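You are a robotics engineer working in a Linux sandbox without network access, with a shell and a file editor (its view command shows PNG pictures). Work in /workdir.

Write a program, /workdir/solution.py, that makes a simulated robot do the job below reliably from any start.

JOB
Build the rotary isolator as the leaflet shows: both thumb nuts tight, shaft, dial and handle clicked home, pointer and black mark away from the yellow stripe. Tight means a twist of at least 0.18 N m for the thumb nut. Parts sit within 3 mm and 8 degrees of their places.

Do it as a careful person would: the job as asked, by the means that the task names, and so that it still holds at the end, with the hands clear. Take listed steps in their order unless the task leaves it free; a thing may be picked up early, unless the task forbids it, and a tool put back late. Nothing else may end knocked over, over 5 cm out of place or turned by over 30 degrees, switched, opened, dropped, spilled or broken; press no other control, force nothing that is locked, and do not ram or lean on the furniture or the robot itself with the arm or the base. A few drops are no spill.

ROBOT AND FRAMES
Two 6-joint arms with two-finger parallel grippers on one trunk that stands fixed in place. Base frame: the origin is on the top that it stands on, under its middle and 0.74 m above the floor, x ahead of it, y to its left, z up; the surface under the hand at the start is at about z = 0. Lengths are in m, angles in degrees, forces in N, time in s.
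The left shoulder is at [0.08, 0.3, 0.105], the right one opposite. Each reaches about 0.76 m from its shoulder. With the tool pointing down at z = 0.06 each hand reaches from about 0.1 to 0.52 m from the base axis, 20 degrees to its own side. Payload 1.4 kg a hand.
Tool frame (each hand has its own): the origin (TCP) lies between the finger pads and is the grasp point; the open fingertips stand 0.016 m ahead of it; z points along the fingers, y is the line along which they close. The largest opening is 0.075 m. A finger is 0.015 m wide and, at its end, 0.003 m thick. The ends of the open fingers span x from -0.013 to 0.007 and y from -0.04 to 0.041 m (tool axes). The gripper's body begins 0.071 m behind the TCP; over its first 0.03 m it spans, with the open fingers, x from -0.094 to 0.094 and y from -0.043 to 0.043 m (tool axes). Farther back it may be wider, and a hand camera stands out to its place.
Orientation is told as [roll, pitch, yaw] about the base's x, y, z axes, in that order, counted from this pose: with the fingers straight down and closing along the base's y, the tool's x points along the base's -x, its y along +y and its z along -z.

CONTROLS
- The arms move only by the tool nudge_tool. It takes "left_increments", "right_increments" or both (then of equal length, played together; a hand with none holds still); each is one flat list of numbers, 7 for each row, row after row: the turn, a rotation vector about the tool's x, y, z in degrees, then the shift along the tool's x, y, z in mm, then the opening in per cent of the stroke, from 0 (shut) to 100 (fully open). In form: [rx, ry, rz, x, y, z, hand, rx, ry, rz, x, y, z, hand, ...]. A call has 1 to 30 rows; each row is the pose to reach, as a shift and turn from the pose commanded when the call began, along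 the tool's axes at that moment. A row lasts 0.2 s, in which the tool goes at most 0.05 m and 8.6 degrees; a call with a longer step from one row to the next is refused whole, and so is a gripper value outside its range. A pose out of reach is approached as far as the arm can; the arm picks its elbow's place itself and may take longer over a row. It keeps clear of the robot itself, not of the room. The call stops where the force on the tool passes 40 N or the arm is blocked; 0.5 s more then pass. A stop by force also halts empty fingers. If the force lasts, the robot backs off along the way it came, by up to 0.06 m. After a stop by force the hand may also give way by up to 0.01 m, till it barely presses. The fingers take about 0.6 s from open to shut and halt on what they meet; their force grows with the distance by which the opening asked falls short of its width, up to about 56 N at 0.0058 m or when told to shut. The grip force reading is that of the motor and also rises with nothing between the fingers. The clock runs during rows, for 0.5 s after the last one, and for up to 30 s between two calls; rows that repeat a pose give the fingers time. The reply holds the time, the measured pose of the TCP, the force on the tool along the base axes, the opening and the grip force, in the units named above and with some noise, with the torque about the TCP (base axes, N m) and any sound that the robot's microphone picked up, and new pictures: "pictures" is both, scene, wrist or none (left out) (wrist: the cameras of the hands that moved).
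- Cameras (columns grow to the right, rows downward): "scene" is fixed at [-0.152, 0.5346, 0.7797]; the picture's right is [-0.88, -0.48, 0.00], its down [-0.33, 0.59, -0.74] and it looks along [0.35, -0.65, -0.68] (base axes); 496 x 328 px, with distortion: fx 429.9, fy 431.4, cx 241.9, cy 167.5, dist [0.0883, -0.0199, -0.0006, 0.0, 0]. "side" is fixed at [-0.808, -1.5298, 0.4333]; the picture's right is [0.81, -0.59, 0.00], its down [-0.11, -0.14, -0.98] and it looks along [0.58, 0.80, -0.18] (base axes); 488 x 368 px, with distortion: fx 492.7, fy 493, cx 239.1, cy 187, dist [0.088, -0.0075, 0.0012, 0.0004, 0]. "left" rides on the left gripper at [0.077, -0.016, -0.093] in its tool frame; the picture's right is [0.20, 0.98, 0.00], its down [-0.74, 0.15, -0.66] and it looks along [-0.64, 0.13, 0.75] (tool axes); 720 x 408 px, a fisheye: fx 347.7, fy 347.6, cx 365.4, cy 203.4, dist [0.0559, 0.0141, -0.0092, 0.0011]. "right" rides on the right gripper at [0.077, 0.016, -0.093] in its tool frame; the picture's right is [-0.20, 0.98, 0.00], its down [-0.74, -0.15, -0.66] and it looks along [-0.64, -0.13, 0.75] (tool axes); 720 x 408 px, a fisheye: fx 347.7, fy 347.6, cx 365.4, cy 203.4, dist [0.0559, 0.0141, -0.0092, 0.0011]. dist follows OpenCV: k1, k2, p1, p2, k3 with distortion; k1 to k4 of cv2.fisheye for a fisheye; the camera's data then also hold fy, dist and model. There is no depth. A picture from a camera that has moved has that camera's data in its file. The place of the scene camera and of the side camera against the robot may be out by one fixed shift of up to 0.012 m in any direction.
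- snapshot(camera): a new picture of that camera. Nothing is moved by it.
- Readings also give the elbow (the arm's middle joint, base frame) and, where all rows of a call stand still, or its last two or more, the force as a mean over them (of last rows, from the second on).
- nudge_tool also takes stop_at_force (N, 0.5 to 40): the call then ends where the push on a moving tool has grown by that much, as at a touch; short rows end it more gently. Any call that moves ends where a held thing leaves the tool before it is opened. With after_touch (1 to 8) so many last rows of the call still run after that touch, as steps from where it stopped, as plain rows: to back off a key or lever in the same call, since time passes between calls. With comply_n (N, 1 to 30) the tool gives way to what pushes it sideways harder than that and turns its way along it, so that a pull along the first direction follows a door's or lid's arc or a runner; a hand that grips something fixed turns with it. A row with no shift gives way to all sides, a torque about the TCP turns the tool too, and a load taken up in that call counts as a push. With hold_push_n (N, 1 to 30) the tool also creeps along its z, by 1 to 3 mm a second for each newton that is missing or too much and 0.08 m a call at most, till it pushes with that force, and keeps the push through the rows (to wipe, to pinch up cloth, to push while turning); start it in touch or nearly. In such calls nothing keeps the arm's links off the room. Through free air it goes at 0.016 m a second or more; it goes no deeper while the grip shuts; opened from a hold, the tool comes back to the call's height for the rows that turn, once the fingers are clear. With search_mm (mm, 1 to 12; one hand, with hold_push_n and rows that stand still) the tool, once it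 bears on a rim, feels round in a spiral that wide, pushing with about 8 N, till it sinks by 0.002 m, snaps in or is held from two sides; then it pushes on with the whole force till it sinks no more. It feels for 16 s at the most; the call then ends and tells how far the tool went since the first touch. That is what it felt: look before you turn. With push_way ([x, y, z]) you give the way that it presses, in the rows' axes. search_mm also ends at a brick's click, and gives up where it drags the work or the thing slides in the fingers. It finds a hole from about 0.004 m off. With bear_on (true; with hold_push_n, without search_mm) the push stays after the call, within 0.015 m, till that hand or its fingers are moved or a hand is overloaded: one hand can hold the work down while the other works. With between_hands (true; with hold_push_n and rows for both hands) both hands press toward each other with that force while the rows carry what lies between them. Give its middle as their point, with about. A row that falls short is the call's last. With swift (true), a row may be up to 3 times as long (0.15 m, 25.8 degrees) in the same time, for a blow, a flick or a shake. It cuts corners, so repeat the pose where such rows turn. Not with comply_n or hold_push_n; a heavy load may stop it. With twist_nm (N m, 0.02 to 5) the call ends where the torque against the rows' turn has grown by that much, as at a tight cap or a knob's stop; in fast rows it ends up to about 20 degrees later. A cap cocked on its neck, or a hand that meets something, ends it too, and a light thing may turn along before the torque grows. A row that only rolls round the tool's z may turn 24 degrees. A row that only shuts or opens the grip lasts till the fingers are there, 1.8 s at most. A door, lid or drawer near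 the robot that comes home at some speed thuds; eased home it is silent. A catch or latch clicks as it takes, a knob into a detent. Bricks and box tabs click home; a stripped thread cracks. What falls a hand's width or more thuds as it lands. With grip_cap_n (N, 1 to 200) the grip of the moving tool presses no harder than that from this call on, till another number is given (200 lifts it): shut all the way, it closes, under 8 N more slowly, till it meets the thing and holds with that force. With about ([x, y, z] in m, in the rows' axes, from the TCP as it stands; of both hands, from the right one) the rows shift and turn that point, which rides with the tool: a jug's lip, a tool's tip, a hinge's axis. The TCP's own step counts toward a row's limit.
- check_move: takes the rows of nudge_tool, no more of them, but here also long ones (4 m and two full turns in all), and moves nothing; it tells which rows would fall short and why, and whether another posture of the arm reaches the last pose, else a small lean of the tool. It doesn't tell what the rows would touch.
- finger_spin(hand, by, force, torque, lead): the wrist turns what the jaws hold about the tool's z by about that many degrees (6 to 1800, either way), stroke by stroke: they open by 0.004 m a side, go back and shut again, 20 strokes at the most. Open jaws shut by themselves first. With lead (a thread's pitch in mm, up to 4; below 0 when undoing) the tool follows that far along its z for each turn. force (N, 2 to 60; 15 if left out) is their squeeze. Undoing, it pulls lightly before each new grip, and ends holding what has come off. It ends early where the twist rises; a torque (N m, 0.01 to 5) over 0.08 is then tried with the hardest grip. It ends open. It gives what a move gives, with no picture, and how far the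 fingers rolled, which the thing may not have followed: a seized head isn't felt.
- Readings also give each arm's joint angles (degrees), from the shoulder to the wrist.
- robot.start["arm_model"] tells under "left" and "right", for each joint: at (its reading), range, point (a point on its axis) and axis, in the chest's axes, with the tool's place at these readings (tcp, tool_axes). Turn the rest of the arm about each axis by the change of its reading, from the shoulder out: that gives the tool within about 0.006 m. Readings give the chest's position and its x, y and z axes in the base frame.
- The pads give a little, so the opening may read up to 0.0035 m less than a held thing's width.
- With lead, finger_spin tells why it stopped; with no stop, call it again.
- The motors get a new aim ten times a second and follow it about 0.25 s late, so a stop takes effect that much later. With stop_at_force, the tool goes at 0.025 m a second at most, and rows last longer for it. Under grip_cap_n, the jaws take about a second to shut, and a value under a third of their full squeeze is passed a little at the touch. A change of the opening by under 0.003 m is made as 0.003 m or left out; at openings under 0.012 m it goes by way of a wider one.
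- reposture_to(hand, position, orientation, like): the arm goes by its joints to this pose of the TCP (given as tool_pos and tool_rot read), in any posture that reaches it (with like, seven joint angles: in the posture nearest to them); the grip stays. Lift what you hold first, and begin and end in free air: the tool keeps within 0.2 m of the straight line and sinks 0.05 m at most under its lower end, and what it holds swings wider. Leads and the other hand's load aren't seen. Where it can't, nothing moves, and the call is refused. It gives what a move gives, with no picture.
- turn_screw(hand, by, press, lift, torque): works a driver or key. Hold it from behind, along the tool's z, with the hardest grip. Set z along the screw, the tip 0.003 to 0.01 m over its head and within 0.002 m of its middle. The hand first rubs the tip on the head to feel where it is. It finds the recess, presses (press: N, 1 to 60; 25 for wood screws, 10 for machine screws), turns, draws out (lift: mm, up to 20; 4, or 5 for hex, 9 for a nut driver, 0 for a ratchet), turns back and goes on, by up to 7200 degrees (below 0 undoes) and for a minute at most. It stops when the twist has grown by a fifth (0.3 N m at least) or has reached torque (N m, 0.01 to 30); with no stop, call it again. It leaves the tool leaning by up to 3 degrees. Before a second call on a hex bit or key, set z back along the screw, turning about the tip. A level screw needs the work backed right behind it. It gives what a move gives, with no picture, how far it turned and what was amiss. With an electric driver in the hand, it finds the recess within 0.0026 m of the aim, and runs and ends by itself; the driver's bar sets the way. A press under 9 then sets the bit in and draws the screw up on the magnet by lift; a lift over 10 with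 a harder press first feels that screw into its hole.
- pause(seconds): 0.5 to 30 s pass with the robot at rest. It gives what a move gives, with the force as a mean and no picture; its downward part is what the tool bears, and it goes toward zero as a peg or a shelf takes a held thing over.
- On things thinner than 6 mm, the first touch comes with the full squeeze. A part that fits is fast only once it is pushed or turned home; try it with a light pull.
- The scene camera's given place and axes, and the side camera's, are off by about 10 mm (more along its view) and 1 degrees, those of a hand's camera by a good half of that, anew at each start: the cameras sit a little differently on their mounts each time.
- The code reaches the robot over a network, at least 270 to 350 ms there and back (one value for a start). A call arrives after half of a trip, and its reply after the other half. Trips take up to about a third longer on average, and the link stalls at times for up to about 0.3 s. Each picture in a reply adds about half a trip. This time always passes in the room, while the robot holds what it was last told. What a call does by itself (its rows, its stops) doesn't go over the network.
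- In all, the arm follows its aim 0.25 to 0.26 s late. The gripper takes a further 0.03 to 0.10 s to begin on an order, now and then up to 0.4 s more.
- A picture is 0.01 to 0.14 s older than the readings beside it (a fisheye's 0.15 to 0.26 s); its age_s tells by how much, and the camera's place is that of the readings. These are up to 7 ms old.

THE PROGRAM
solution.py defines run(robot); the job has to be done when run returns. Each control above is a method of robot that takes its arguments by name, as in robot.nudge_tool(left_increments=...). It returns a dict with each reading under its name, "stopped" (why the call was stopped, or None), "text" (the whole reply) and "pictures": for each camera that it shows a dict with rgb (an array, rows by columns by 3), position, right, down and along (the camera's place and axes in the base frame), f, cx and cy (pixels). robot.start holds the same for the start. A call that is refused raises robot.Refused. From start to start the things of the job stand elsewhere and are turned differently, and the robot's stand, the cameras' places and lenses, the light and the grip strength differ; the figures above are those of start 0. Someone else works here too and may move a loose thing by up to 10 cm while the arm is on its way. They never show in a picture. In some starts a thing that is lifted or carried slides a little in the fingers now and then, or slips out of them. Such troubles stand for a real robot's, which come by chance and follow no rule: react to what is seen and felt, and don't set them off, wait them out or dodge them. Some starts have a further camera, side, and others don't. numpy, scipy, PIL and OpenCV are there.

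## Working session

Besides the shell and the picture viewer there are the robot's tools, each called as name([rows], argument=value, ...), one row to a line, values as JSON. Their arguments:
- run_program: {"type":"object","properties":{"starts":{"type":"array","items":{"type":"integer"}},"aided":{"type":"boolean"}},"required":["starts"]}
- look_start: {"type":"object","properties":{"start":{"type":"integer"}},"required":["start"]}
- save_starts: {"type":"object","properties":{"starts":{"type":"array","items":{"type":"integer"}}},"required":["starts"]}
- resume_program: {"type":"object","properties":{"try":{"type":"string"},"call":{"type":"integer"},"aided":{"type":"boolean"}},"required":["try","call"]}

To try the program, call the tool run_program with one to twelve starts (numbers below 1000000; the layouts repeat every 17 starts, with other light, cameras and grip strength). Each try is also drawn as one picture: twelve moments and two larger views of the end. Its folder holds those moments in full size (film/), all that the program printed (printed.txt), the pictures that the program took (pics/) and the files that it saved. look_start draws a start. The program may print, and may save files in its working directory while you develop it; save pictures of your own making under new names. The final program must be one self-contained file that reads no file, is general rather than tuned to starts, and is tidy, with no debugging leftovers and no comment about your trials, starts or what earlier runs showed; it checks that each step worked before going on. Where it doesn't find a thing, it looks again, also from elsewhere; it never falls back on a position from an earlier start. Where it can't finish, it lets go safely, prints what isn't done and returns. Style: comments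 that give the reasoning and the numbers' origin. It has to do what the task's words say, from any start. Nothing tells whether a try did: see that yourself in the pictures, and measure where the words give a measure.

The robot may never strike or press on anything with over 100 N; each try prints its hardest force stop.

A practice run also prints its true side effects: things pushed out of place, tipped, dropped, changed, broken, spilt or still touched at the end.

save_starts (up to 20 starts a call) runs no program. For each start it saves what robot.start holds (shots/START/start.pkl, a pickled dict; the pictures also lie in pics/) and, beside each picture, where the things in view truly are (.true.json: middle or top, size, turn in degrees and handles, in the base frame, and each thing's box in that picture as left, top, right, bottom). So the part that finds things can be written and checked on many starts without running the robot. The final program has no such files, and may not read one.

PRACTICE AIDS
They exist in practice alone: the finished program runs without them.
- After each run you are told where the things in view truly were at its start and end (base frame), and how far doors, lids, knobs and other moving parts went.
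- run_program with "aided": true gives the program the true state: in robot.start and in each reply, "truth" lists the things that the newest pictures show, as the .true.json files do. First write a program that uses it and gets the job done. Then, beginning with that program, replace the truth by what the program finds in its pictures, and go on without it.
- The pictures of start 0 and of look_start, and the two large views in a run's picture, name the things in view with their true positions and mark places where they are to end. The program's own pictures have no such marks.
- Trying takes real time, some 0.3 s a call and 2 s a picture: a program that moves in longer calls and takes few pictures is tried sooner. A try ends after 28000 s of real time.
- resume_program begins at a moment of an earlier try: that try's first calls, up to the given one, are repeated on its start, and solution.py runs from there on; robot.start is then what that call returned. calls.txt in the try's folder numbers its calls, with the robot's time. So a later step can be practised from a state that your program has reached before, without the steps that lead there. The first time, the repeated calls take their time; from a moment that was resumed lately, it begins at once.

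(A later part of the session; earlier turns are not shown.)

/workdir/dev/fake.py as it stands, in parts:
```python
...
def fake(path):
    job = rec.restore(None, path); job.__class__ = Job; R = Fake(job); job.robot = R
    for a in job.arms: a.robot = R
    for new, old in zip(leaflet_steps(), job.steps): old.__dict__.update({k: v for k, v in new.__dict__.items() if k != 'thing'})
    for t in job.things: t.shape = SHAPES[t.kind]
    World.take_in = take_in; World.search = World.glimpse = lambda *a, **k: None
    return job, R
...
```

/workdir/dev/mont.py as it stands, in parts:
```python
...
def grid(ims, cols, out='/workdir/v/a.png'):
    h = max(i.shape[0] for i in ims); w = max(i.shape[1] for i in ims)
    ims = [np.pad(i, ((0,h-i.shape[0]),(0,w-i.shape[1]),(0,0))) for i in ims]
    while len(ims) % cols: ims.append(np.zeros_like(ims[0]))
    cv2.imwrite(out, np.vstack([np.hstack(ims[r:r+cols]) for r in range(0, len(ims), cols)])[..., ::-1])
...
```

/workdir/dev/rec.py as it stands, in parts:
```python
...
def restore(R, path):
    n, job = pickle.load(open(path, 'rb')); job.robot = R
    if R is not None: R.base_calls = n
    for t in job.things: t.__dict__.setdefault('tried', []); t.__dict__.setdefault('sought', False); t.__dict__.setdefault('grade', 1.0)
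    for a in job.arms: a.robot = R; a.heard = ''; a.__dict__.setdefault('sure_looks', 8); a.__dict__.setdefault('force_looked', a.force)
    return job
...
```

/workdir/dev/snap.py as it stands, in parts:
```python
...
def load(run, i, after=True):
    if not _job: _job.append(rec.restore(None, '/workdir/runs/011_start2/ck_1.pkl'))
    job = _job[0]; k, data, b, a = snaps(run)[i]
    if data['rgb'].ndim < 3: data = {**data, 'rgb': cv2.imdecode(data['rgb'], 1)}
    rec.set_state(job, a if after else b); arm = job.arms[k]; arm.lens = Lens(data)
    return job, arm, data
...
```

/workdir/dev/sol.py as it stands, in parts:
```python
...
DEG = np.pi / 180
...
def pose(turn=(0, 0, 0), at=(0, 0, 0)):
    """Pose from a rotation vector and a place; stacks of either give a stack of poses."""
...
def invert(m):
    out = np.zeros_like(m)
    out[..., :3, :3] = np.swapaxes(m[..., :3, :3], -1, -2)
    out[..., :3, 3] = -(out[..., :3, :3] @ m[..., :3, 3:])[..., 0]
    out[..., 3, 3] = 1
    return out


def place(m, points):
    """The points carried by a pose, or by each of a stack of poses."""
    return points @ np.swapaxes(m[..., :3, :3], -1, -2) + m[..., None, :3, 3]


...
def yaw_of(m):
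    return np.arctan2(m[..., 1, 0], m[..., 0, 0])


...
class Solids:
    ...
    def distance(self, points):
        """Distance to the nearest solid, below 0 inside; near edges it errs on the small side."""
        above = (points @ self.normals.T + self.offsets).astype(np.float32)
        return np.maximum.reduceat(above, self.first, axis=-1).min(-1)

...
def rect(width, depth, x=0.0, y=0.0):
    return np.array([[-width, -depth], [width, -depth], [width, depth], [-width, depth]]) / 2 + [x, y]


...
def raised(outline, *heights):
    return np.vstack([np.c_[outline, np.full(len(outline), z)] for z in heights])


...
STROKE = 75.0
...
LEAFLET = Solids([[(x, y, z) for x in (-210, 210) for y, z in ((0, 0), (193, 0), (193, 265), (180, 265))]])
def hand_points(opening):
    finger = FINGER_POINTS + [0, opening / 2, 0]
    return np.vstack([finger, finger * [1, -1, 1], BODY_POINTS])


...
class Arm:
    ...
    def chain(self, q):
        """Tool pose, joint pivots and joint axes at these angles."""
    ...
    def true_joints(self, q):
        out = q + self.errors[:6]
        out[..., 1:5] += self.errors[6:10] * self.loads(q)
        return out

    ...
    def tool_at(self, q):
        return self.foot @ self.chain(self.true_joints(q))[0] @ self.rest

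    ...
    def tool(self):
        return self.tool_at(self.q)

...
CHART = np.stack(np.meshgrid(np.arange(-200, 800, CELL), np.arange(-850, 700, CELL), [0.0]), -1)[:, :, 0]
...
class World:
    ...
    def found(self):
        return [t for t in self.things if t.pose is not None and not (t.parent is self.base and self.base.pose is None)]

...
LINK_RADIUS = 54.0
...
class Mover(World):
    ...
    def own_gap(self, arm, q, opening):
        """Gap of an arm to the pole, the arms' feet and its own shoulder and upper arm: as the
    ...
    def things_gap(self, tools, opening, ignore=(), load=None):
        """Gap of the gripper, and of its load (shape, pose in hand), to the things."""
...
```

```bash
cd /workdir/dev; cat > parts.py <<'E'
from sol import *
def gaps(self, arm, q, opening=None):
    opening = opening or arm.opening; q = np.atleast_2d(q)
    links = lambda arm, q: self.links(place(arm.foot, arm.chain(arm.true_joints(q))[1]))
    tools = arm.tool_at(q); out = dict(own=self.own_gap(arm, q, opening)); hand, limbs = place(tools, hand_points(opening)[::3]), links(arm, q)
    other = self.other(arm); theirs = cKDTree(np.vstack([links(other, other.q), place(other.tool_at(other.q), hand_points(STROKE)[::3])]))
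    out['other'] = np.minimum(theirs.query(hand[:, ::4])[0].min(1) - LINK_RADIUS - 10, theirs.query(limbs)[0].min(1) - 2 * LINK_RADIUS - 10)
    for n, points, radius in (('hand', hand, 10), ('limb', limbs, LINK_RADIUS + 10)):
        out['fence ' + n] = -(points[..., :2] @ self.fences[:, :2].T + self.fences[:, 2]).max((1, 2)) - radius
        if self.leaflet is not None: out['leaf ' + n] = LEAFLET.distance(place(invert(self.leaflet), points)).min(1) - radius - 30 / (1 + arm.sure_looks)
    out['things'] = self.things_gap(tools, opening)
    return {k: v.round().astype(int).tolist() for k, v in out.items()}
E
cat > t38.py <<'E'
import fake, rec, sys, parts
from sol import *
for ck in 'e', '1', '2', '4', '6', '7':
    job, R = fake.fake(f'/workdir/runs/036_start43/ck_{ck}.pkl'); rec.OUT[0] = sys.stdout
    r, l = job.arms
    print(ck, l.q / DEG, l.park / DEG, r.tool[:3, 3], l.sure_looks, parts.gaps(job, l, [l.q, l.park]))
print(job.leaflet[:3, 3], yaw_of(job.leaflet) / DEG)
E
python t38.py; grep -E "left|TROUBLE|CHECKP" ../runs/036_start43/dev.txt | cut -c1-120 | head -30
```

```text
e [33.55 -9.14 94.51 81.49 55.09 27.2 ] [  4.23  39.52  68.35  79.02 138.74 -41.71] [ 153.24 -573.58  175.83] 4 {'own': [120, 126], 'other': [309, 499], 'fence hand': [123, -25], 'leaf hand': [335, 154], 'fence limb': [-68, -24], 'leaf limb': [370, 156], 'things': [30, 30]}
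1 [33.55 -9.14 94.51 81.49 55.09 27.2 ] [  4.23  39.52  68.35  79.02 138.74 -41.71] [ 305.25 -145.61  144.09] 4 {'own': [120, 126], 'other': [89, 252], 'fence hand': [122, -25], 'leaf hand': [335, 155], 'fence limb': [-69, -24], 'leaf limb': [369, 157], 'things': [30, 30]}
2 [33.55 -9.14 94.51 81.49 55.09 27.2 ] [  4.23  39.52  68.35  79.02 138.74 -41.71] [ 307.75 -181.81  140.64] 4 {'own': [120, 126], 'other': [88, 253], 'fence hand': [122, -25], 'leaf hand': [335, 154], 'fence limb': [-69, -24], 'leaf limb': [370, 156], 'things': [30, 30]}
4 [33.55 -9.14 94.51 81.49 55.09 27.2 ] [  4.23  39.52  68.35  79.02 138.74 -41.71] [ 282.8  -144.02  115.  ] 4 {'own': [120, 126], 'other': [86, 264], 'fence hand': [122, -25], 'leaf hand': [335, 155], 'fence limb': [-69, -24], 'leaf limb': [370, 157], 'things': [30, 30]}
6 [33.55 -9.14 94.51 81.49 55.09 27.2 ] [  4.23  39.52  68.35  79.02 138.74 -41.71] [ 310.3  -144.38  137.74] 4 {'own': [120, 126], 'other': [90, 250], 'fence hand': [122, -25], 'leaf hand': [335, 155], 'fence limb': [-68, -24], 'leaf limb': [370, 157], 'things': [30, 30]}
7 [33.55 -9.14 94.51 81.49 55.09 27.2 ] [  4.23  39.52  68.35  79.02 138.74 -41.71] [ 287.51 -142.97  118.43] 4 {'own': [120, 126], 'other': [89, 264], 'fence hand': [122, -25], 'leaf hand': [335, 155], 'fence limb': [-68, -24], 'leaf limb': [370, 157], 'things': [30, 30]}
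[ 514. -166.    0.] -98.00000000000001
CHECKPOINT e 24
TROUBLE  the right arm finds no free way
CHECKPOINT 1 78
CALL 89 160.4 stopped in row 6 (right hand): the held thing left the tool; the commanded pose is now the measured one
TROUBLE  the right arm was stopped: stopped in row 6 (right hand): the held thing left the tool; the commanded pose is n
TROUBLE  the right arm finds no free way
CHECKPOINT 2 158
CALL 174 317.2 stopped in row 7 (right hand): the held thing left the tool; the commanded pose is now the measured one
TROUBLE  the right arm was stopped: stopped in row 7 (right hand): the held thing left the tool; the commanded pose is n
CHECKPOINT 3 227
TROUBLE  the fingers don't get down round the bridge
CHECKPOINT 4 333
CHECKPOINT 5 371
CHECKPOINT 6 404
CHECKPOINT 7 430
TROUBLE  the right arm finds no free way
TROUBLE  the right arm finds no free way
TROUBLE  the right arm finds no free way
TROUBLE  the right arm finds no free way
TROUBLE  the right arm finds no free way
TROUBLE  the right arm finds no free way
move  grey deck left (-37, 0, -10, 0, 0, 0) 11.75 [205.  -1.] 71.04
TROUBLE  the left arm finds no free way
TROUBLE  the right arm finds no free way
move  grey deck left (-39, 0, -12, 0, 0, 0) 15.34 [250.  -1.] 53.0
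TROUBLE  the left arm finds no free way
TROUBLE  the right arm finds no free way
move  grey deck left (-37, 0, -10, 0, 0, 0) 16.77 [184. -10.] 64.01
TROUBLE  the left arm finds no free way
TROUBLE  the right arm finds no free way
```

```bash
cd /workdir/dev; cat > t39.py <<'E'
import rec, sys, glob, mont
from sol import *
ims = []
for r in '028_start34 036_start35 036_start36 036_start37 028_start38 028_start39 028_start40 036_start41 036_start42 036_start43 036_start44 036_start45 028_start46 036_start47 028_start31 036_start49 028_start33 028_start30'.split():
    try: job = rec.restore(None, f'/workdir/runs/{r}/ck_e.pkl')
    except Exception as e: print(r, e); continue
    im = np.zeros(job.table.shape + (3,), np.uint8) + 60; im[job.viewed] = (200, 80, 80); im[job.table] = (120, 200, 120)
    im[(CHART[..., :2] @ job.fences[:, :2].T + job.fences[:, 2]).max(2) > 0] //= 2
    px = lambda p: (int((p[0] + 200) / 3), int((p[1] + 850) / 3))
    for a in job.arms: cv2.circle(im, px(a.shoulder), 17, (255, 255, 255), 2); cv2.circle(im, px(a.shoulder), 110, (255, 255, 255), 1)
    for t in job.found(): cv2.circle(im, px(t.pose[:3, 3]), 5, (0, 0, 255), -1)
    if job.leaflet is not None: cv2.polylines(im, [np.array([px(p) for p in place(job.leaflet, raised(rect(420, 193, 0, 96), 0))])], True, (255, 255, 0), 2)
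    im = np.ascontiguousarray(cv2.resize(im, None, fx=.7, fy=.7)[::-1]); cv2.putText(im, f'{r[-2:]} L{int(r[-2:]) % 17}', (5, 20), 0, .6, (255, 255, 255), 2); ims.append(im)
mont.grid(ims, 6)
E
python t39.py
```

```text
(no output)
```

View /workdir/v/a.png

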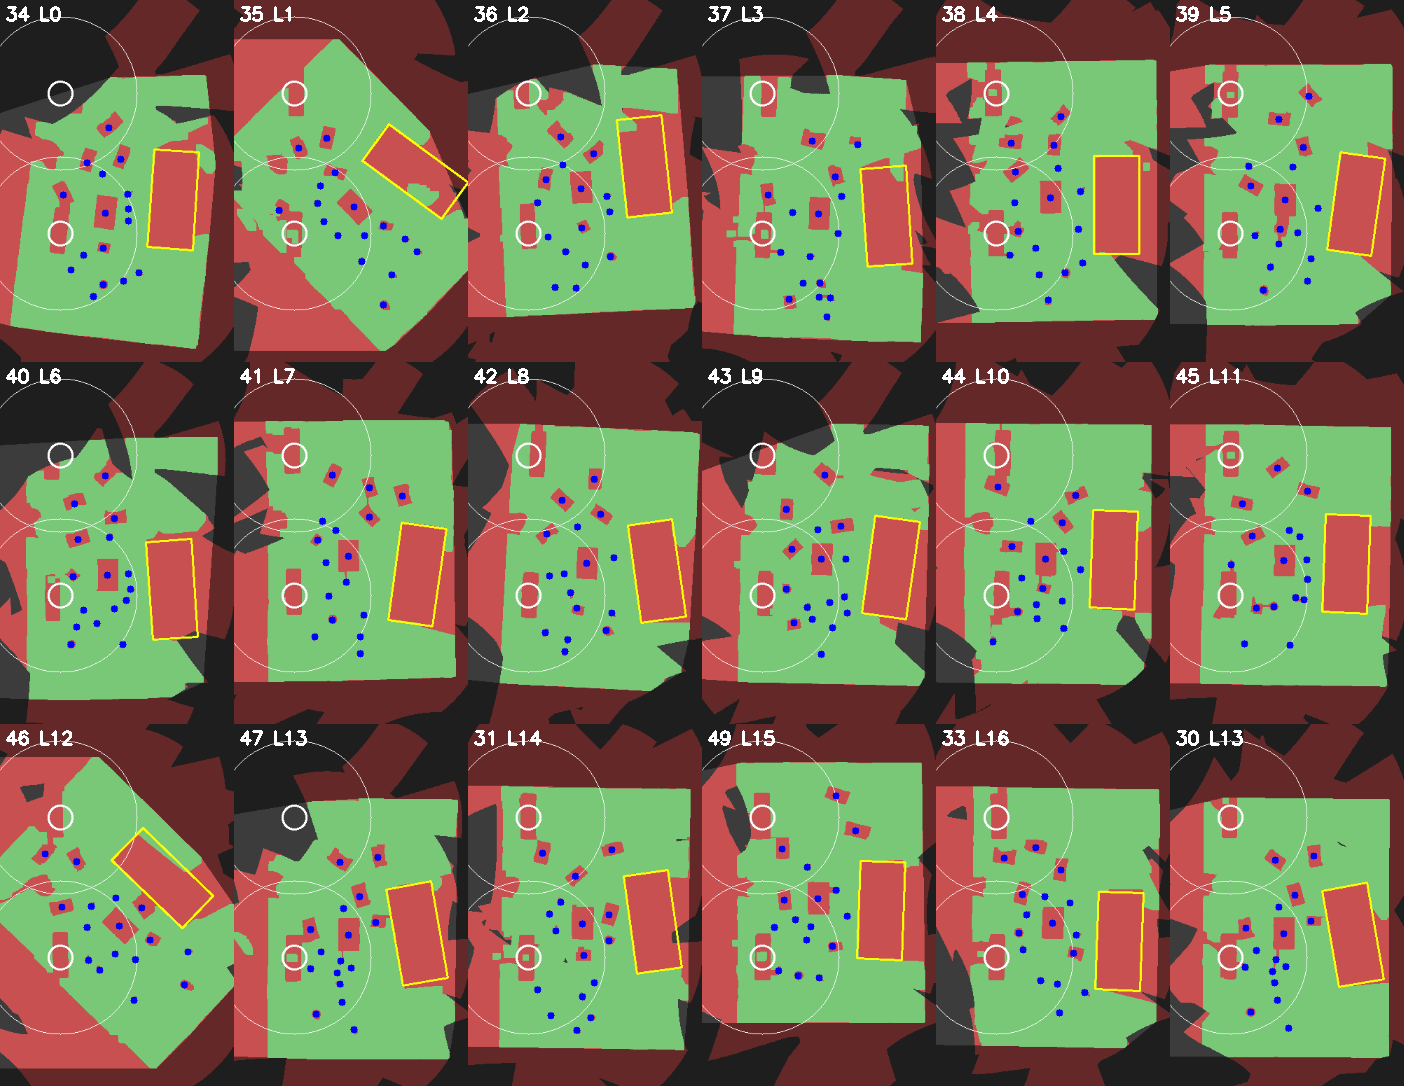

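```bash
cd /workdir; cat runs/036_start36/printed.txt | uniq -c | head; grep -n "CHECKPOINT" runs/036_start36/dev.txt | sed 's/CHECKPOINT//' | tr '\n' ' '; echo; grep -nE "grey deck|^leaflet|^PIC" runs/036_start36/dev.txt | awk '/PIC/ {p=$0; next} {if (p) print p; p=""; print}' | sed -E 's/^[0-9]+://' | cut -c1-130 | head -70
```

```text
      1 missing ['grey deck'] False
      1 brown deck: the brown deck does not go on
      1 bridge: the bridge is no longer where it was seen
     12 grey deck: no hand can get at the grey deck
      1 STOP the grey deck could not be fitted
      1 done 7 cpu 73 wall 1003 MB 295
235: e 39 341: 1 72 493: 2 129 580: 3 154 677: 4 180 779: 5 227 898: 6 269 1173: 7 346 
PIC 2 call 3
  new grey deck  r m=0.64 e=0.71 b=0.81 k=0.20 n=329 r=503 1.03 [124. -73.   0.]
  new grey deck  r m=0.41 e=0.32 b=0.42 k=0.61 n=425 r=462 0.0 [ 271. -136.    0.]
  new grey deck  r m=0.51 e=0.31 b=0.52 k=1.00 n=388 r=534 0.0 [ 463. -238.    0.]
  new grey deck  r m=0.50 e=0.40 b=0.88 k=0.20 n=461 r=379 0.0 [ 190. -643.    0.]
PIC 3 call 5
  new grey deck  r m=0.41 e=0.20 b=0.85 k=0.29 n=438 r=472 0.0 [ -71. -121.    0.]
  new grey deck  r m=0.51 e=0.35 b=0.44 k=0.98 n=448 r=395 0.0 [ 514. -190.    0.]
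  new grey deck  r m=0.40 e=0.33 b=0.58 k=0.29 n=458 r=382 0.0 [484. -64.   0.]
PIC 4 call 7
  new grey deck  r m=0.40 e=0.26 b=0.69 k=0.29 n=432 r=485 0.0 [ -77. -136.    0.]
  new grey deck  r m=0.44 e=0.22 b=0.72 k=0.57 n=122 r=352 0.0 [  64. -193.    0.]
PIC 5 call 9
  new grey deck  r m=0.40 e=0.17 b=0.88 k=0.27 n=387 r=390 0.0 [ 166. -661.    0.]
  new grey deck  r m=0.40 e=0.17 b=0.87 k=0.27 n=337 r=402 0.0 [ -59. -409.    0.]
  new grey deck  r m=0.37 e=0.25 b=0.62 k=0.28 n=476 r=406 0.0 [ -47. -526.    0.]
  new grey deck  r m=0.36 e=0.19 b=0.76 k=0.19 n=419 r=550 0.0 [ -53. -100.    0.]
PIC 6 call 11
  new grey deck  r m=0.46 e=0.30 b=0.87 k=0.24 n=461 r=402 0.0 [ 268. -652.    0.]
PIC 7 call 14
  new grey deck  r m=0.39 e=0.38 b=0.41 k=0.37 n=352 r=503 0.0 [178. 266.   0.]
  new grey deck  r m=0.45 e=0.37 b=0.61 k=0.38 n=302 r=398 0.0 [478. -76.   0.]
  new grey deck  r m=0.46 e=0.42 b=0.44 k=0.58 n=434 r=460 0.0 [463.  68.   0.]
  new grey deck  r m=0.49 e=0.38 b=0.36 k=0.99 n=415 r=513 0.0 [457. 155.   0.]
leaflet  (np.float32(1.696627), np.float64(466.0), np.float64(-52.0), np.float64(-1.4311699866353502))
PIC 8 call 18
  new grey deck  r m=0.53 e=0.25 b=0.89 k=0.71 n=152 r=528 0.0 [ 391. -649.    0.]
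  new grey deck  r m=0.37 e=0.11 b=0.87 k=0.27 n=460 r=355 0.0 [  55. -667.    0.]
  new grey deck  r m=0.37 e=0.21 b=0.57 k=0.46 n=129 r=330 0.0 [  64. -343.    0.]
  new grey deck  r m=0.36 e=0.08 b=0.90 k=0.27 n=417 r=364 0.0 [ -35. -661.    0.]
PIC 9 call 20
  new grey deck  r m=0.44 e=0.30 b=0.64 k=0.51 n=212 r=408 0.0 [  61. -208.    0.]
PIC 10 call 22
  new grey deck  r m=0.38 e=0.10 b=0.91 k=0.27 n=404 r=341 0.0 [ -74. -379.    0.]
  new grey deck  r m=0.44 e=0.44 b=0.58 k=0.22 n=219 r=317 0.0 [  61. -343.    0.]
PIC 12 call 26
  new grey deck  r m=0.36 e=0.09 b=0.85 k=0.27 n=428 r=353 0.0 [  97. -673.    0.]
  new grey deck  r m=0.41 e=0.17 b=0.88 k=0.27 n=416 r=433 0.0 [ -65. -388.    0.]
  new grey deck  r m=0.39 e=0.21 b=0.81 k=0.22 n=288 r=425 0.0 [ -47. -628.    0.]
PIC 13 call 29
  new grey deck  r m=0.45 e=0.36 b=0.59 k=0.47 n=212 r=383 0.0 [  67. -211.    0.]
PIC 14 call 31
  new grey deck  r m=0.56 e=0.30 b=0.90 k=0.72 n=191 r=386 0.0 [  55. -196.    0.]
  new grey deck  r m=0.42 e=0.19 b=0.92 k=0.26 n=460 r=481 0.0 [ -74. -133.    0.]
  new grey deck  r m=0.46 e=0.41 b=0.69 k=0.22 n=177 r=508 0.0 [ -50. -325.    0.]
PIC 15 call 33
  new grey deck  r m=0.46 e=0.28 b=0.89 k=0.25 n=460 r=338 0.0 [ 160. -664.    0.]
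  new grey deck  r m=0.40 e=0.20 b=0.80 k=0.28 n=403 r=363 0.0 [ -53. -538.    0.]
  new grey deck  r m=0.42 e=0.06 b=0.84 k=0.67 n=188 r=414 0.0 [ -68. -316.    0.]
PIC 16 call 35
  new grey deck  r m=0.45 e=0.23 b=0.72 k=0.58 n=186 r=428 0.0 [  64. -199.    0.]
PIC 17 call 37
  new grey deck  r m=0.31 e=0.24 b=0.42 k=0.33 n=328 r=404 0.0 [  58. -211.    0.]
leaflet  (np.float32(1.6896746), np.float64(460.0), np.float64(-22.0), np.float64(-1.4660765716752369))
PIC 18 call 41
  new grey deck  r m=0.65 e=0.69 b=0.79 k=0.34 n=438 r=491 1.07 [157. 245.   0.]
  new grey deck  r m=0.42 e=0.19 b=0.91 k=0.25 n=360 r=273 0.0 [ -77. -190.    0.]
  new grey deck  r m=0.43 e=0.33 b=0.58 k=0.46 n=157 r=524 0.0 [ 28. 251.   0.]
  new grey deck  r m=0.30 e=0.17 b=0.56 k=0.23 n=266 r=230 0.0 [  31. -226.    0.]
PIC 57 call 198
  grey deck      r m=0.67 e=0.63 b=0.79 k=0.57 n=272 r=495 0.96 0.58
PIC 58 call 200
  grey deck      r m=0.59 e=0.58 b=0.80 k=0.32 n=361 r=469 0.81 0.8
PIC 68 call 240
  grey deck      r m=0.80 e=0.77 b=0.81 k=0.84 n=280 r=281 2.58 0.6
PIC 70 call 246
  grey deck      r m=0.71 e=0.68 b=0.84 k=0.62 n=399 r=301 1.83 0.88
PIC 71 call 249
  grey deck      r m=0.69 e=0.70 b=0.82 k=0.47 n=403 r=288 1.38 0.89
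PIC 72 call 253
```

```bash
cd /workdir; cat runs/036_start46/printed.txt | uniq -c | head -5 | cut -c1-200; grep -vE "^check" runs/036_start46/dev.txt | grep -vE "^  new" | cut -c1-150 | awk '/^  / {n++; next} {if (n) print "   (" n " fits)"; n=0; print}' | head -60
```

```text
      1 STOP the left arm was stopped: stopped in row 9 (left hand): the arm was blocked; the commanded pose is now the measured one
      1 done None cpu 19 wall 149 MB 243
PIC 0 call 0
   (1 fits)
PIC 1 call 0
   (1 fits)
PIC 2 call 2
   (1 fits)
PIC 3 call 4
   (5 fits)
PIC 4 call 6
   (2 fits)
PIC 5 call 8
   (5 fits)
PIC 6 call 10
   (7 fits)
PIC 7 call 13
   (4 fits)
leaflet  (np.float32(1.5907313), np.float64(436.0), np.float64(-28.0), np.float64(-0.7330382858376184))
leave  [-45.79 -45.02 -41.47 -38.2  -37.86 -33.69 -33.69 -33.69 -30.29 -27.69 -21.81 -11.81  -1.81   8.19  18.19  28.19]
PIC 8 call 17
   (9 fits)
PIC 9 call 19
   (8 fits)
PIC 10 call 21
   (7 fits)
PIC 11 call 23
   (3 fits)
PIC 12 call 25
PIC 13 call 27
PIC 14 call 29
PIC 15 call 32
   (1 fits)
CALL 34 99.3 stopped in row 9 (left hand): the arm was blocked; the commanded pose is now the measured one
```

```bash
cd /workdir/dev; python snap.py 036_start46 1,7,8,9,11,12,14,15 0,0,720,408 0.68; cp ../v/a.png ../v/b.png; python - <<'E'
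import snap, parts
from sol import *
for i in range(1, 16):
    job, arm, _ = snap.load('036_start46', i); print(i, arm.side, (arm.q / DEG).round(), arm.tool[:3, 3].round(), job.leaflet is not None and job.leaflet[:2, 3])
E
grep -E "^ *(3[3-4]|1[3-7])[ :]" ../runs/036_start46/calls.txt | cut -c1-200
```

```text
16
1 left [12. 24. 76. 80. 89. 13.] [389. 218. 122.] False
2 right [-72. -15. 126.  78.  42.  64.] [ 252. -404.  180.] False
3 right [ 21. -22. 115.  53.  54.  95.] [267. -65. 253.] False
4 right [-50. -15. 110.  83. 110. -64.] [ 125. -505.  181.] False
5 right [  41.   -5.  111.   80.  140. -101.] [ 340. -240.  216.] False
6 right [ 73.   2. 107.  79. 128. -95.] [254. -75. 171.] False
7 right [ 59.  -1. 105.  84.  56.  74.] [ 60. -23. 180.] False
8 left [ 40.   2. 102.  81.  46.  78.] [161.  38. 206.] [436. -28.]
9 left [ 43. -18. 127.  48.  41. 109.] [141.  28. 189.] [436. -28.]
10 left [ 22. -11. 126.  80.  31.  62.] [144. 103. 200.] [436. -28.]
11 left [ 74. -15. 110.  79.  74.  74.] [ 26.  87. 169.] [436. -28.]
12 left [  31.  -27.  127.   76.  139. -105.] [260. 364. 198.] [436. -28.]
13 left [ 12. -20. 122.  82. 126. -43.] [186. 408. 169.] [436. -28.]
14 left [ -12.  -26.  123.   83.  145. -112.] [157. 505. 227.] [436. -28.]
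15 left [-22. -27. 112.  84.  58.  59.] [229. 260. 224.] [436. -28.]
13 45.0 s nudge_tool
14 47.4 s check_move
15 51.7 s nudge_tool
16 52.3 s check_move
17 57.4 s nudge_tool
33 96.9 s check_move
34 99.3 s nudge_tool
```

View /workdir/v/b.png

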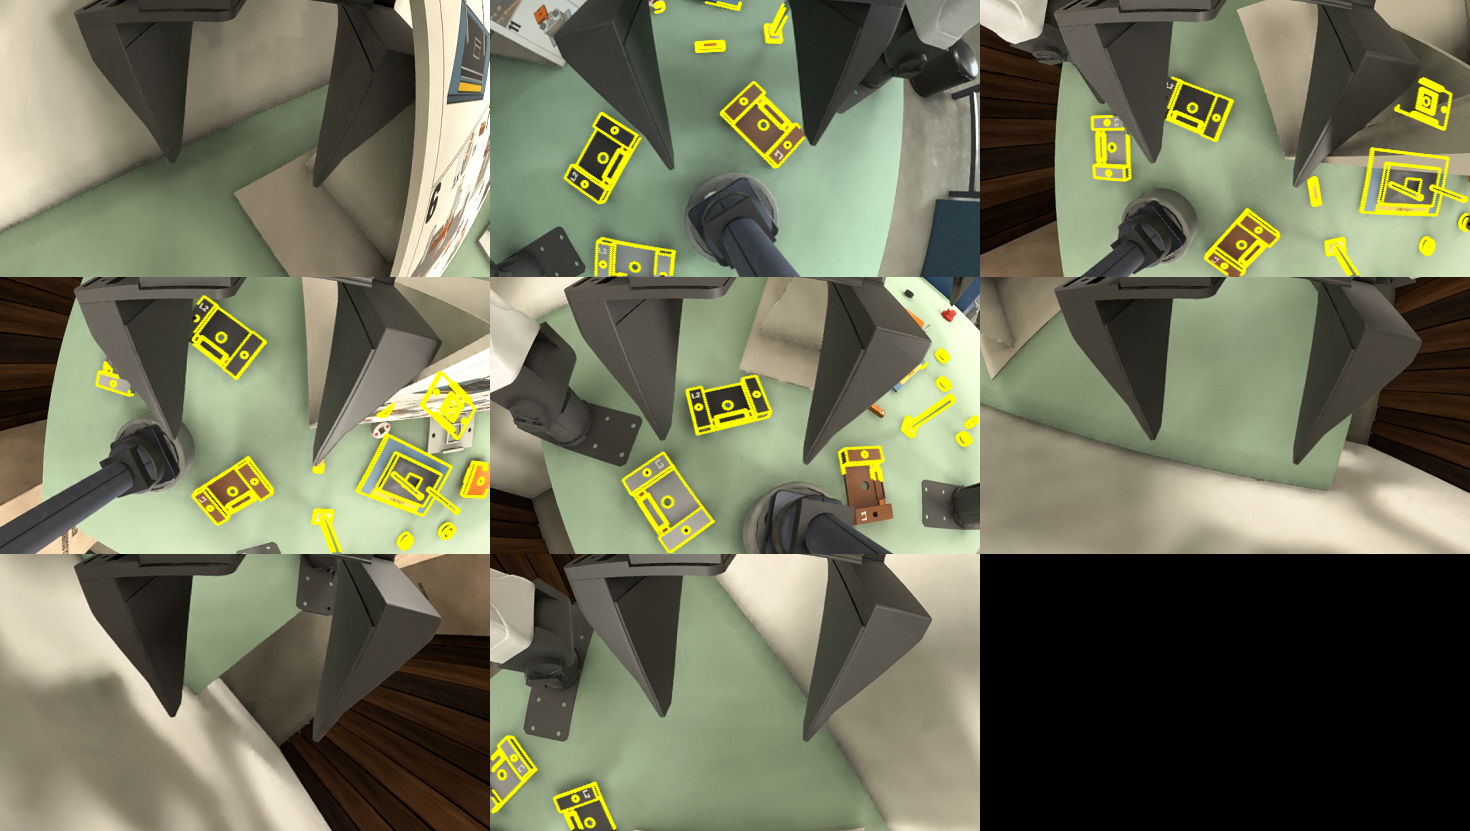

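View /workdir/runs/036_start46/film.png

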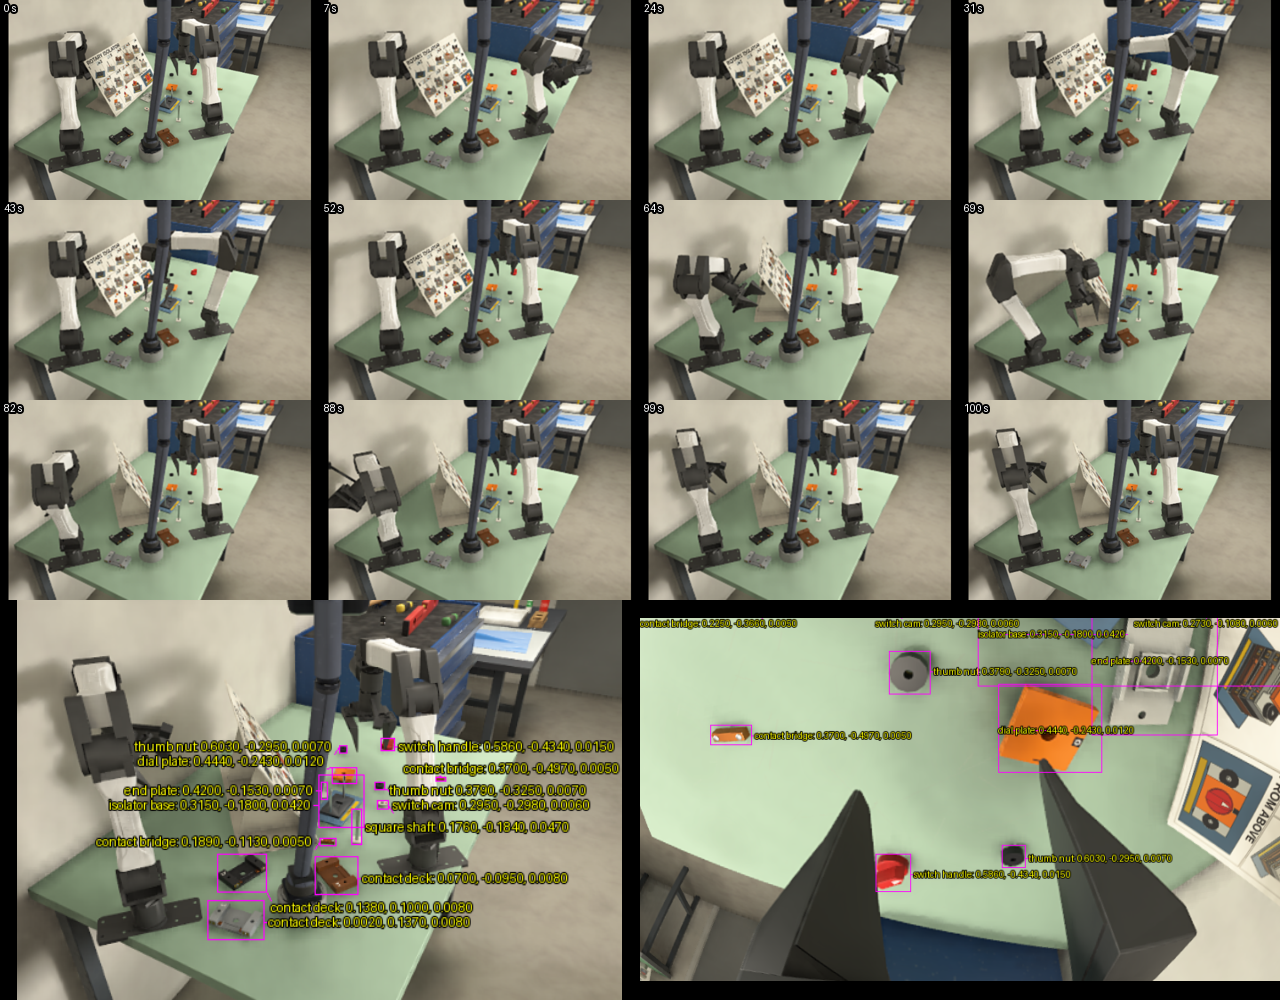

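```bash
cd /workdir/dev; cat t28.py; python t28.py 036 2>&1 | cut -c1-220 | head -30; cat ../runs/036_start49/printed.txt | uniq -c | cut -c1-150; grep -c . ../runs/036_start49/dev.txt; grep -E "CHECKP" ../runs/036_start49/dev.txt | tr '\n' ' '
```

```text
import pickle, glob, sys, numpy as np
for f in sorted(glob.glob('/workdir/runs/'+sys.argv[1]+'*/log.pkl')):
    L=pickle.load(open(f,'rb'))
    for i,(n,k,o) in enumerate(L):
        if 'left the tool' in (o.get('stopped') or ''):
            s='left' if 'left_increments' in k else 'right'; print(f.split('/')[-2], i, s, len(k[s+'_increments'])//7, o['stopped'][:20])
            for j in range(i-3,i+1):
                if s+'_tool_pos' in L[j][2]: print('    ', L[j][2]['clock'], np.round(np.array(L[j][2][s+'_tool_pos'])*1000), L[j][2][s+'_width'])
036_start43 89 right 6 stopped in row 6 (ri
     153.9 [415.  -4.  22.] 0.0718
     155.2 [413.  -5.  19.] 0.0718
     157.4 [413.  -4.  19.] 0.0559
     160.4 [410.  -7.  42.] 0.0
036_start43 174 right 30 stopped in row 7 (ri
     311.7 [ 414. -376.   16.] 0.0175
     314.0 [ 415. -376.   40.] 0.0175
     317.2 [ 403. -307.   71.] 0.0
036_start45 82 right 30 stopped in row 12 (r
     184.7 [118. -27.  23.] 0.0555
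     186.8 [123. -21.  46.] 0.0555
     191.2 [189. -71.  93.] 0.0
036_start49 100 right 6 stopped in row 6 (ri
     216.1 [369.  62.  22.] 0.0718
     217.4 [371.  61.  22.] 0.0718
     219.6 [371.  61.  22.] 0.0554
     221.7 [374.  54.  48.] 0.0
036_start49 469 right 25 stopped in row 12 (r
     867.7 [151. -20.  25.] 0.0554
     869.8 [153. -23.  48.] 0.0554
     874.9 [247.   1. 144.] 0.0
      1 brown deck: the right arm was stopped: stopped in row 6 (right hand): the held thing left the tool; the commanded pose is now the measured one
      1 bridge: the bridge does not go into its slot
      1 grey deck: the right arm was stopped: stopped in row 12 (right hand): the held thing left the tool; the commanded pose is now the measured one
     11 grey deck: no hand can get at the grey deck
      1 STOP the grey deck could not be fitted
      1 done 7 cpu 69 wall 1215 MB 263
1641
CHECKPOINT e 31 CHECKPOINT 1 69 CHECKPOINT 2 144 CHECKPOINT 3 173 CHECKPOINT 4 200 CHECKPOINT 5 262 CHECKPOINT 6 291 CHECKPOINT 7 459 
```

View /workdir/runs/036_start49/film.png

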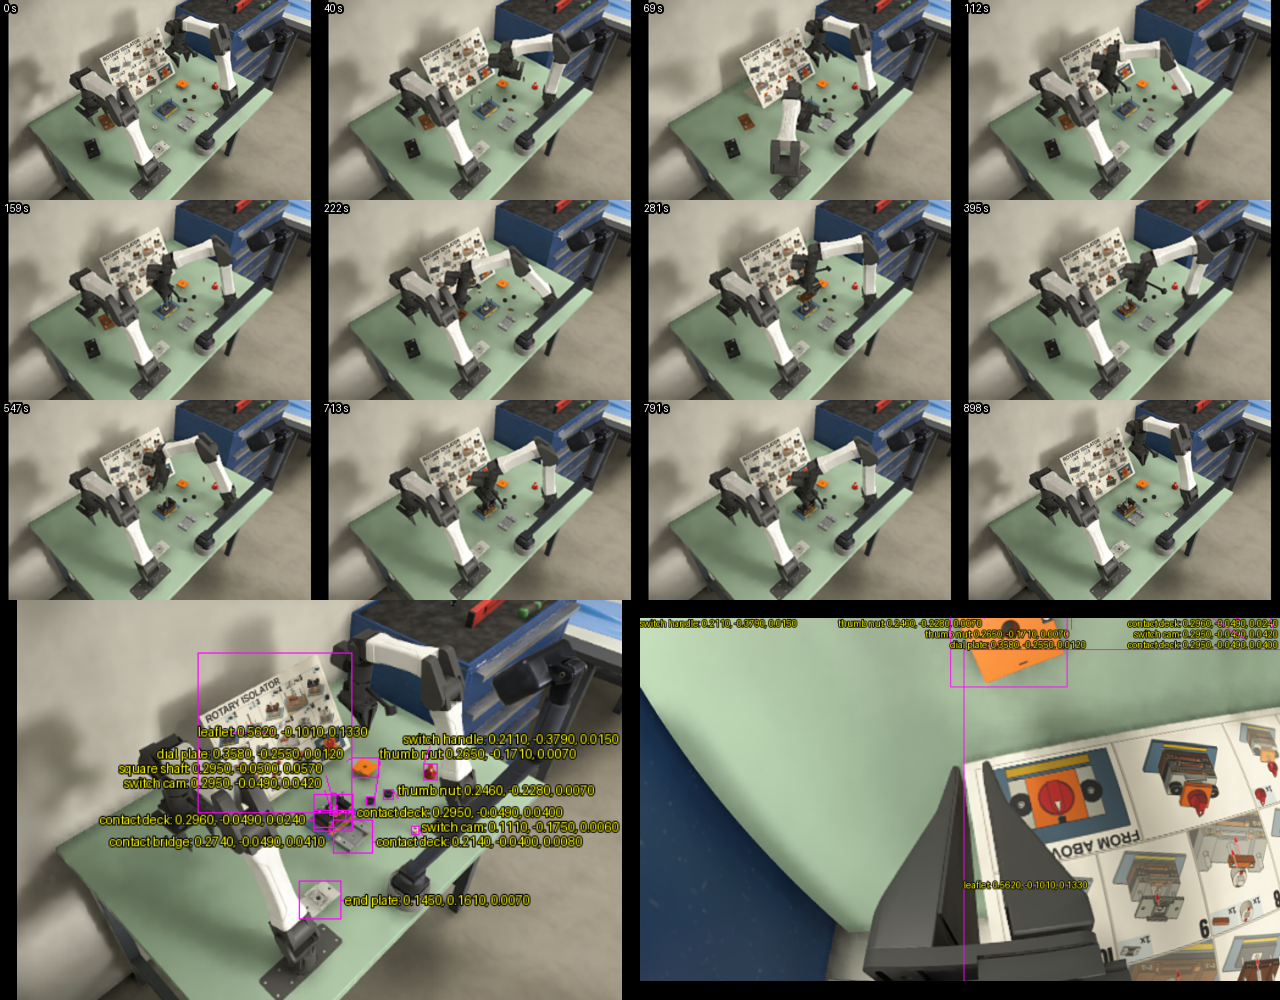

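```bash
cd /workdir/dev; cat > t40.py <<'E'
import pickle, glob, sys, re, numpy as np
tot = 0
for f in sorted(glob.glob('/workdir/runs/0[1-9]*/log.pkl')):
    d = f[:-8]
    try: L = pickle.load(open(f, 'rb')); txt = open(d + '/dev.txt').read()
    except Exception: continue
    grabs = 0; was = {}; out = []; tg = 0; t_last = 0
    for i, (n, k, o) in enumerate(L):
        if n != 'nudge_tool': continue
        s = 'left' if 'left_increments' in k else 'right'; cmd = k[s + '_increments'][-1]
        if 'left the tool' in (o.get('stopped') or ''): out.append(f'grab#{grabs} w={w * 1000:.0f} t={o["clock"]:.0f} dt={o["clock"] - tg:.1f} z={o[s + "_tool_pos"][2] * 1000:.0f}')
        if cmd == 0 and was.get(s, 1) != 0 and o[s + '_tool_pos'][2] < 0.06: grabs += 1; tg = o['clock']; w = o[s + '_width']
        was[s] = cmd; t_last = o['clock']
    tot += grabs
    if out: print(d.split('/')[-1], grabs, 'grabs', out)
print(tot)
E
python t40.py | cut -c1-230
```

```text
028_start31 18 grabs ['grab#5 w=55 t=332 dt=5.1 z=82', 'grab#9 w=55 t=525 dt=2.1 z=47']
028_start33 16 grabs ['grab#7 w=35 t=472 dt=32.1 z=75']
028_start34 17 grabs ['grab#7 w=17 t=470 dt=5.2 z=104']
036_start43 12 grabs ['grab#2 w=56 t=160 dt=3.0 z=42', 'grab#5 w=18 t=317 dt=5.5 z=71']
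036_start45 20 grabs ['grab#2 w=56 t=191 dt=6.5 z=93']
036_start49 11 grabs ['grab#3 w=55 t=222 dt=2.1 z=48', 'grab#11 w=55 t=875 dt=7.2 z=144']
346
```

```bash
cd /workdir/dev; for r in 44 45; do echo "== $r"; grep -vE "^  [a-z ]+ [rl] m=|^PIC|^check|^held" ../runs/036_start$r/dev.txt | grep -B7 -A9 "not round the nut" | cut -c1-135 | head -36; done
```

```text
== 44
back  True [-37.85  -0.05  71.36] [-0.75 -2.51  0.9 ] [ 263.38 -141.01] -93.74
stroke  187.7 21.0 23.9 [ 2.9 -0.1  1.8] [ 0.21 -0.03  0.02] 
back  True [-37.87  -0.02  70.64] [ 0.43 -0.16 -1.65] [ 263.3  -141.01] -93.59
stroke  187.73 21.0 24.5 [ 2.3 -2.2 14.6] [ 0.15 -0.14  0.02] 
back  True [-37.96  -0.03  70.39] [-1.02 -3.45  4.35] [ 263.79 -142.03] -93.84
stroke  188.78 21.0 24.8 [ 2.8  2.9 -4.9] [0.02 0.09 0.06] 
back  True [-37.97  -0.02  69.76] [ 2.05  4.92 -4.86] [ 264.81 -136.42] -97.0
TROUBLE  the fingers are not round the nut
STEP  nut 1
free  -280.0 195.0
settle  2.24 [-0.73  1.97 -1.76  0.03 -0.16 -0.11]
settle  0.93 [-0.78  0.1   0.5  -0.17 -0.17 -0.21]
stroke  193.82 10.0 24.8 [ 2.1 -1.7 10.4] [ 0.12 -0.16  0.05] 
back  True [-38.    -0.01  69.14] [ 0.02 -2.11  0.49] [ 264.7  -136.71] -97.07
stroke  193.01 10.0 23.2 [ 2.6 -1.3  7.3] [ 0.13 -0.16  0.06] 
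back  True [-37.99   0.01  68.73] [-0.75 -0.59 -0.15] [ 265.15 -136.47] -97.0
CALL 584 1157.6 stopped in row 14 (right hand): the torque grew by the amount asked; the commanded pose is now the measured one
--
back  True [38.2   0.01 70.52] [-4.1   1.45  0.65] [ 265.71 -137.79] -96.59
stroke  97.69 21.0 23.0 [-0.2 -2.2  5.9] [ 0.05 -0.46  0.05] 
back  True [38.21  0.   70.21] [ 5.94 -0.92 -1.17] [ 265.83 -138.03] -96.54
stroke  97.12 21.0 23.2 [-3.7 -1.2  5.8] [ 0.16 -0.35  0.01] 
back  True [38.18  0.   69.99] [-3.46  1.82 -0.1 ] [ 265.52 -138.02] -96.2
stroke  98.19 10.0 23.0 [-2.3 -2.4 10.7] [ 0.14 -0.35  0.05] 
back  True [38.19  0.   69.68] [ 6.5  -3.22  0.52] [ 265.81 -138.01] -96.46
TROUBLE  the fingers are not round the nut
STEP  nut 2
free  -65.0 100.0
settle  3.16 [ 2.61  0.19 -3.55 -0.06  0.25 -0.41]
settle  0.72 [-0.31 -0.69 -0.12 -0.14 -0.05 -0.01]
stroke  98.11 10.0 23.2 [-1.  -3.4 16.6] [ 0.   -0.24  0.04] 
back  True [38.09 -0.02 69.3 ] [-3.68 -2.02  3.18] [ 264.84 -138.37] -96.0
stroke  97.79 10.0 24.2 [ 1.1  0.8 -0.5] [ 0.11 -0.19  0.07] 
back  True [38.1  -0.01 69.11] [ 0.83  2.48 -3.92] [ 264.08 -139.79] -96.63
stroke  98.83 10.0 24.6 [-1.2 -5.7 24.3] [ 0.   -0.26  0.05] 
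== 45
back  True [38.16 -0.41 69.95] [-1.52 -0.22 -0.13] [ 283.53 -145.29] -101.57
stroke  92.2 10.0 24.3 [-0.9 -2.1 11.1] [ 0.04 -0.51  0.09] 
back  True [38.14 -0.4  69.77] [0.85 0.23 1.  ] [ 283.45 -145.27] -101.54
stroke  93.14 10.0 24.5 [0.1 0.6 1.5] [ 0.04 -0.29  0.1 ] 
back  True [38.12 -0.4  69.52] [-1.04  1.74 -1.62] [ 283.31 -145.46] -101.46
stroke  92.91 10.0 24.4 [-0.9 -2.4 14.7] [-0.02 -0.13  0.08] 
back  True [38.12 -0.37 69.42] [-7.18  2.05  1.92] [ 282.17 -145.34] -101.29
TROUBLE  the fingers are not round the nut
STEP  nut 1
free  -70.0 100.0
settle  1.97 [-0.2  -1.4  -3.09  0.23 -0.06 -0.46]
settle  1.3 [ 0.15 -1.17  0.92  0.13 -0.15 -0.46]
settle  0.73 [ 0.54  0.07  0.59  0.05 -0.05 -0.46]
stroke  98.68 10.0 24.5 [-3.8 -2.6 11.7] [-0.07 -0.52  0.08] 
back  True [38.13 -0.38 69.03] [-0.75  1.96  0.88] [ 281.95 -145.16] -101.07
CALL 733 1532.4 stopped in row 8 (right hand): the torque grew by the amount asked; the commanded pose is now the measured one
stroke  64.26 10.0 24.8 [-2.8 -1.   0.5] [ 0.06 -0.16 -0.17] ): the torque grew by 
```

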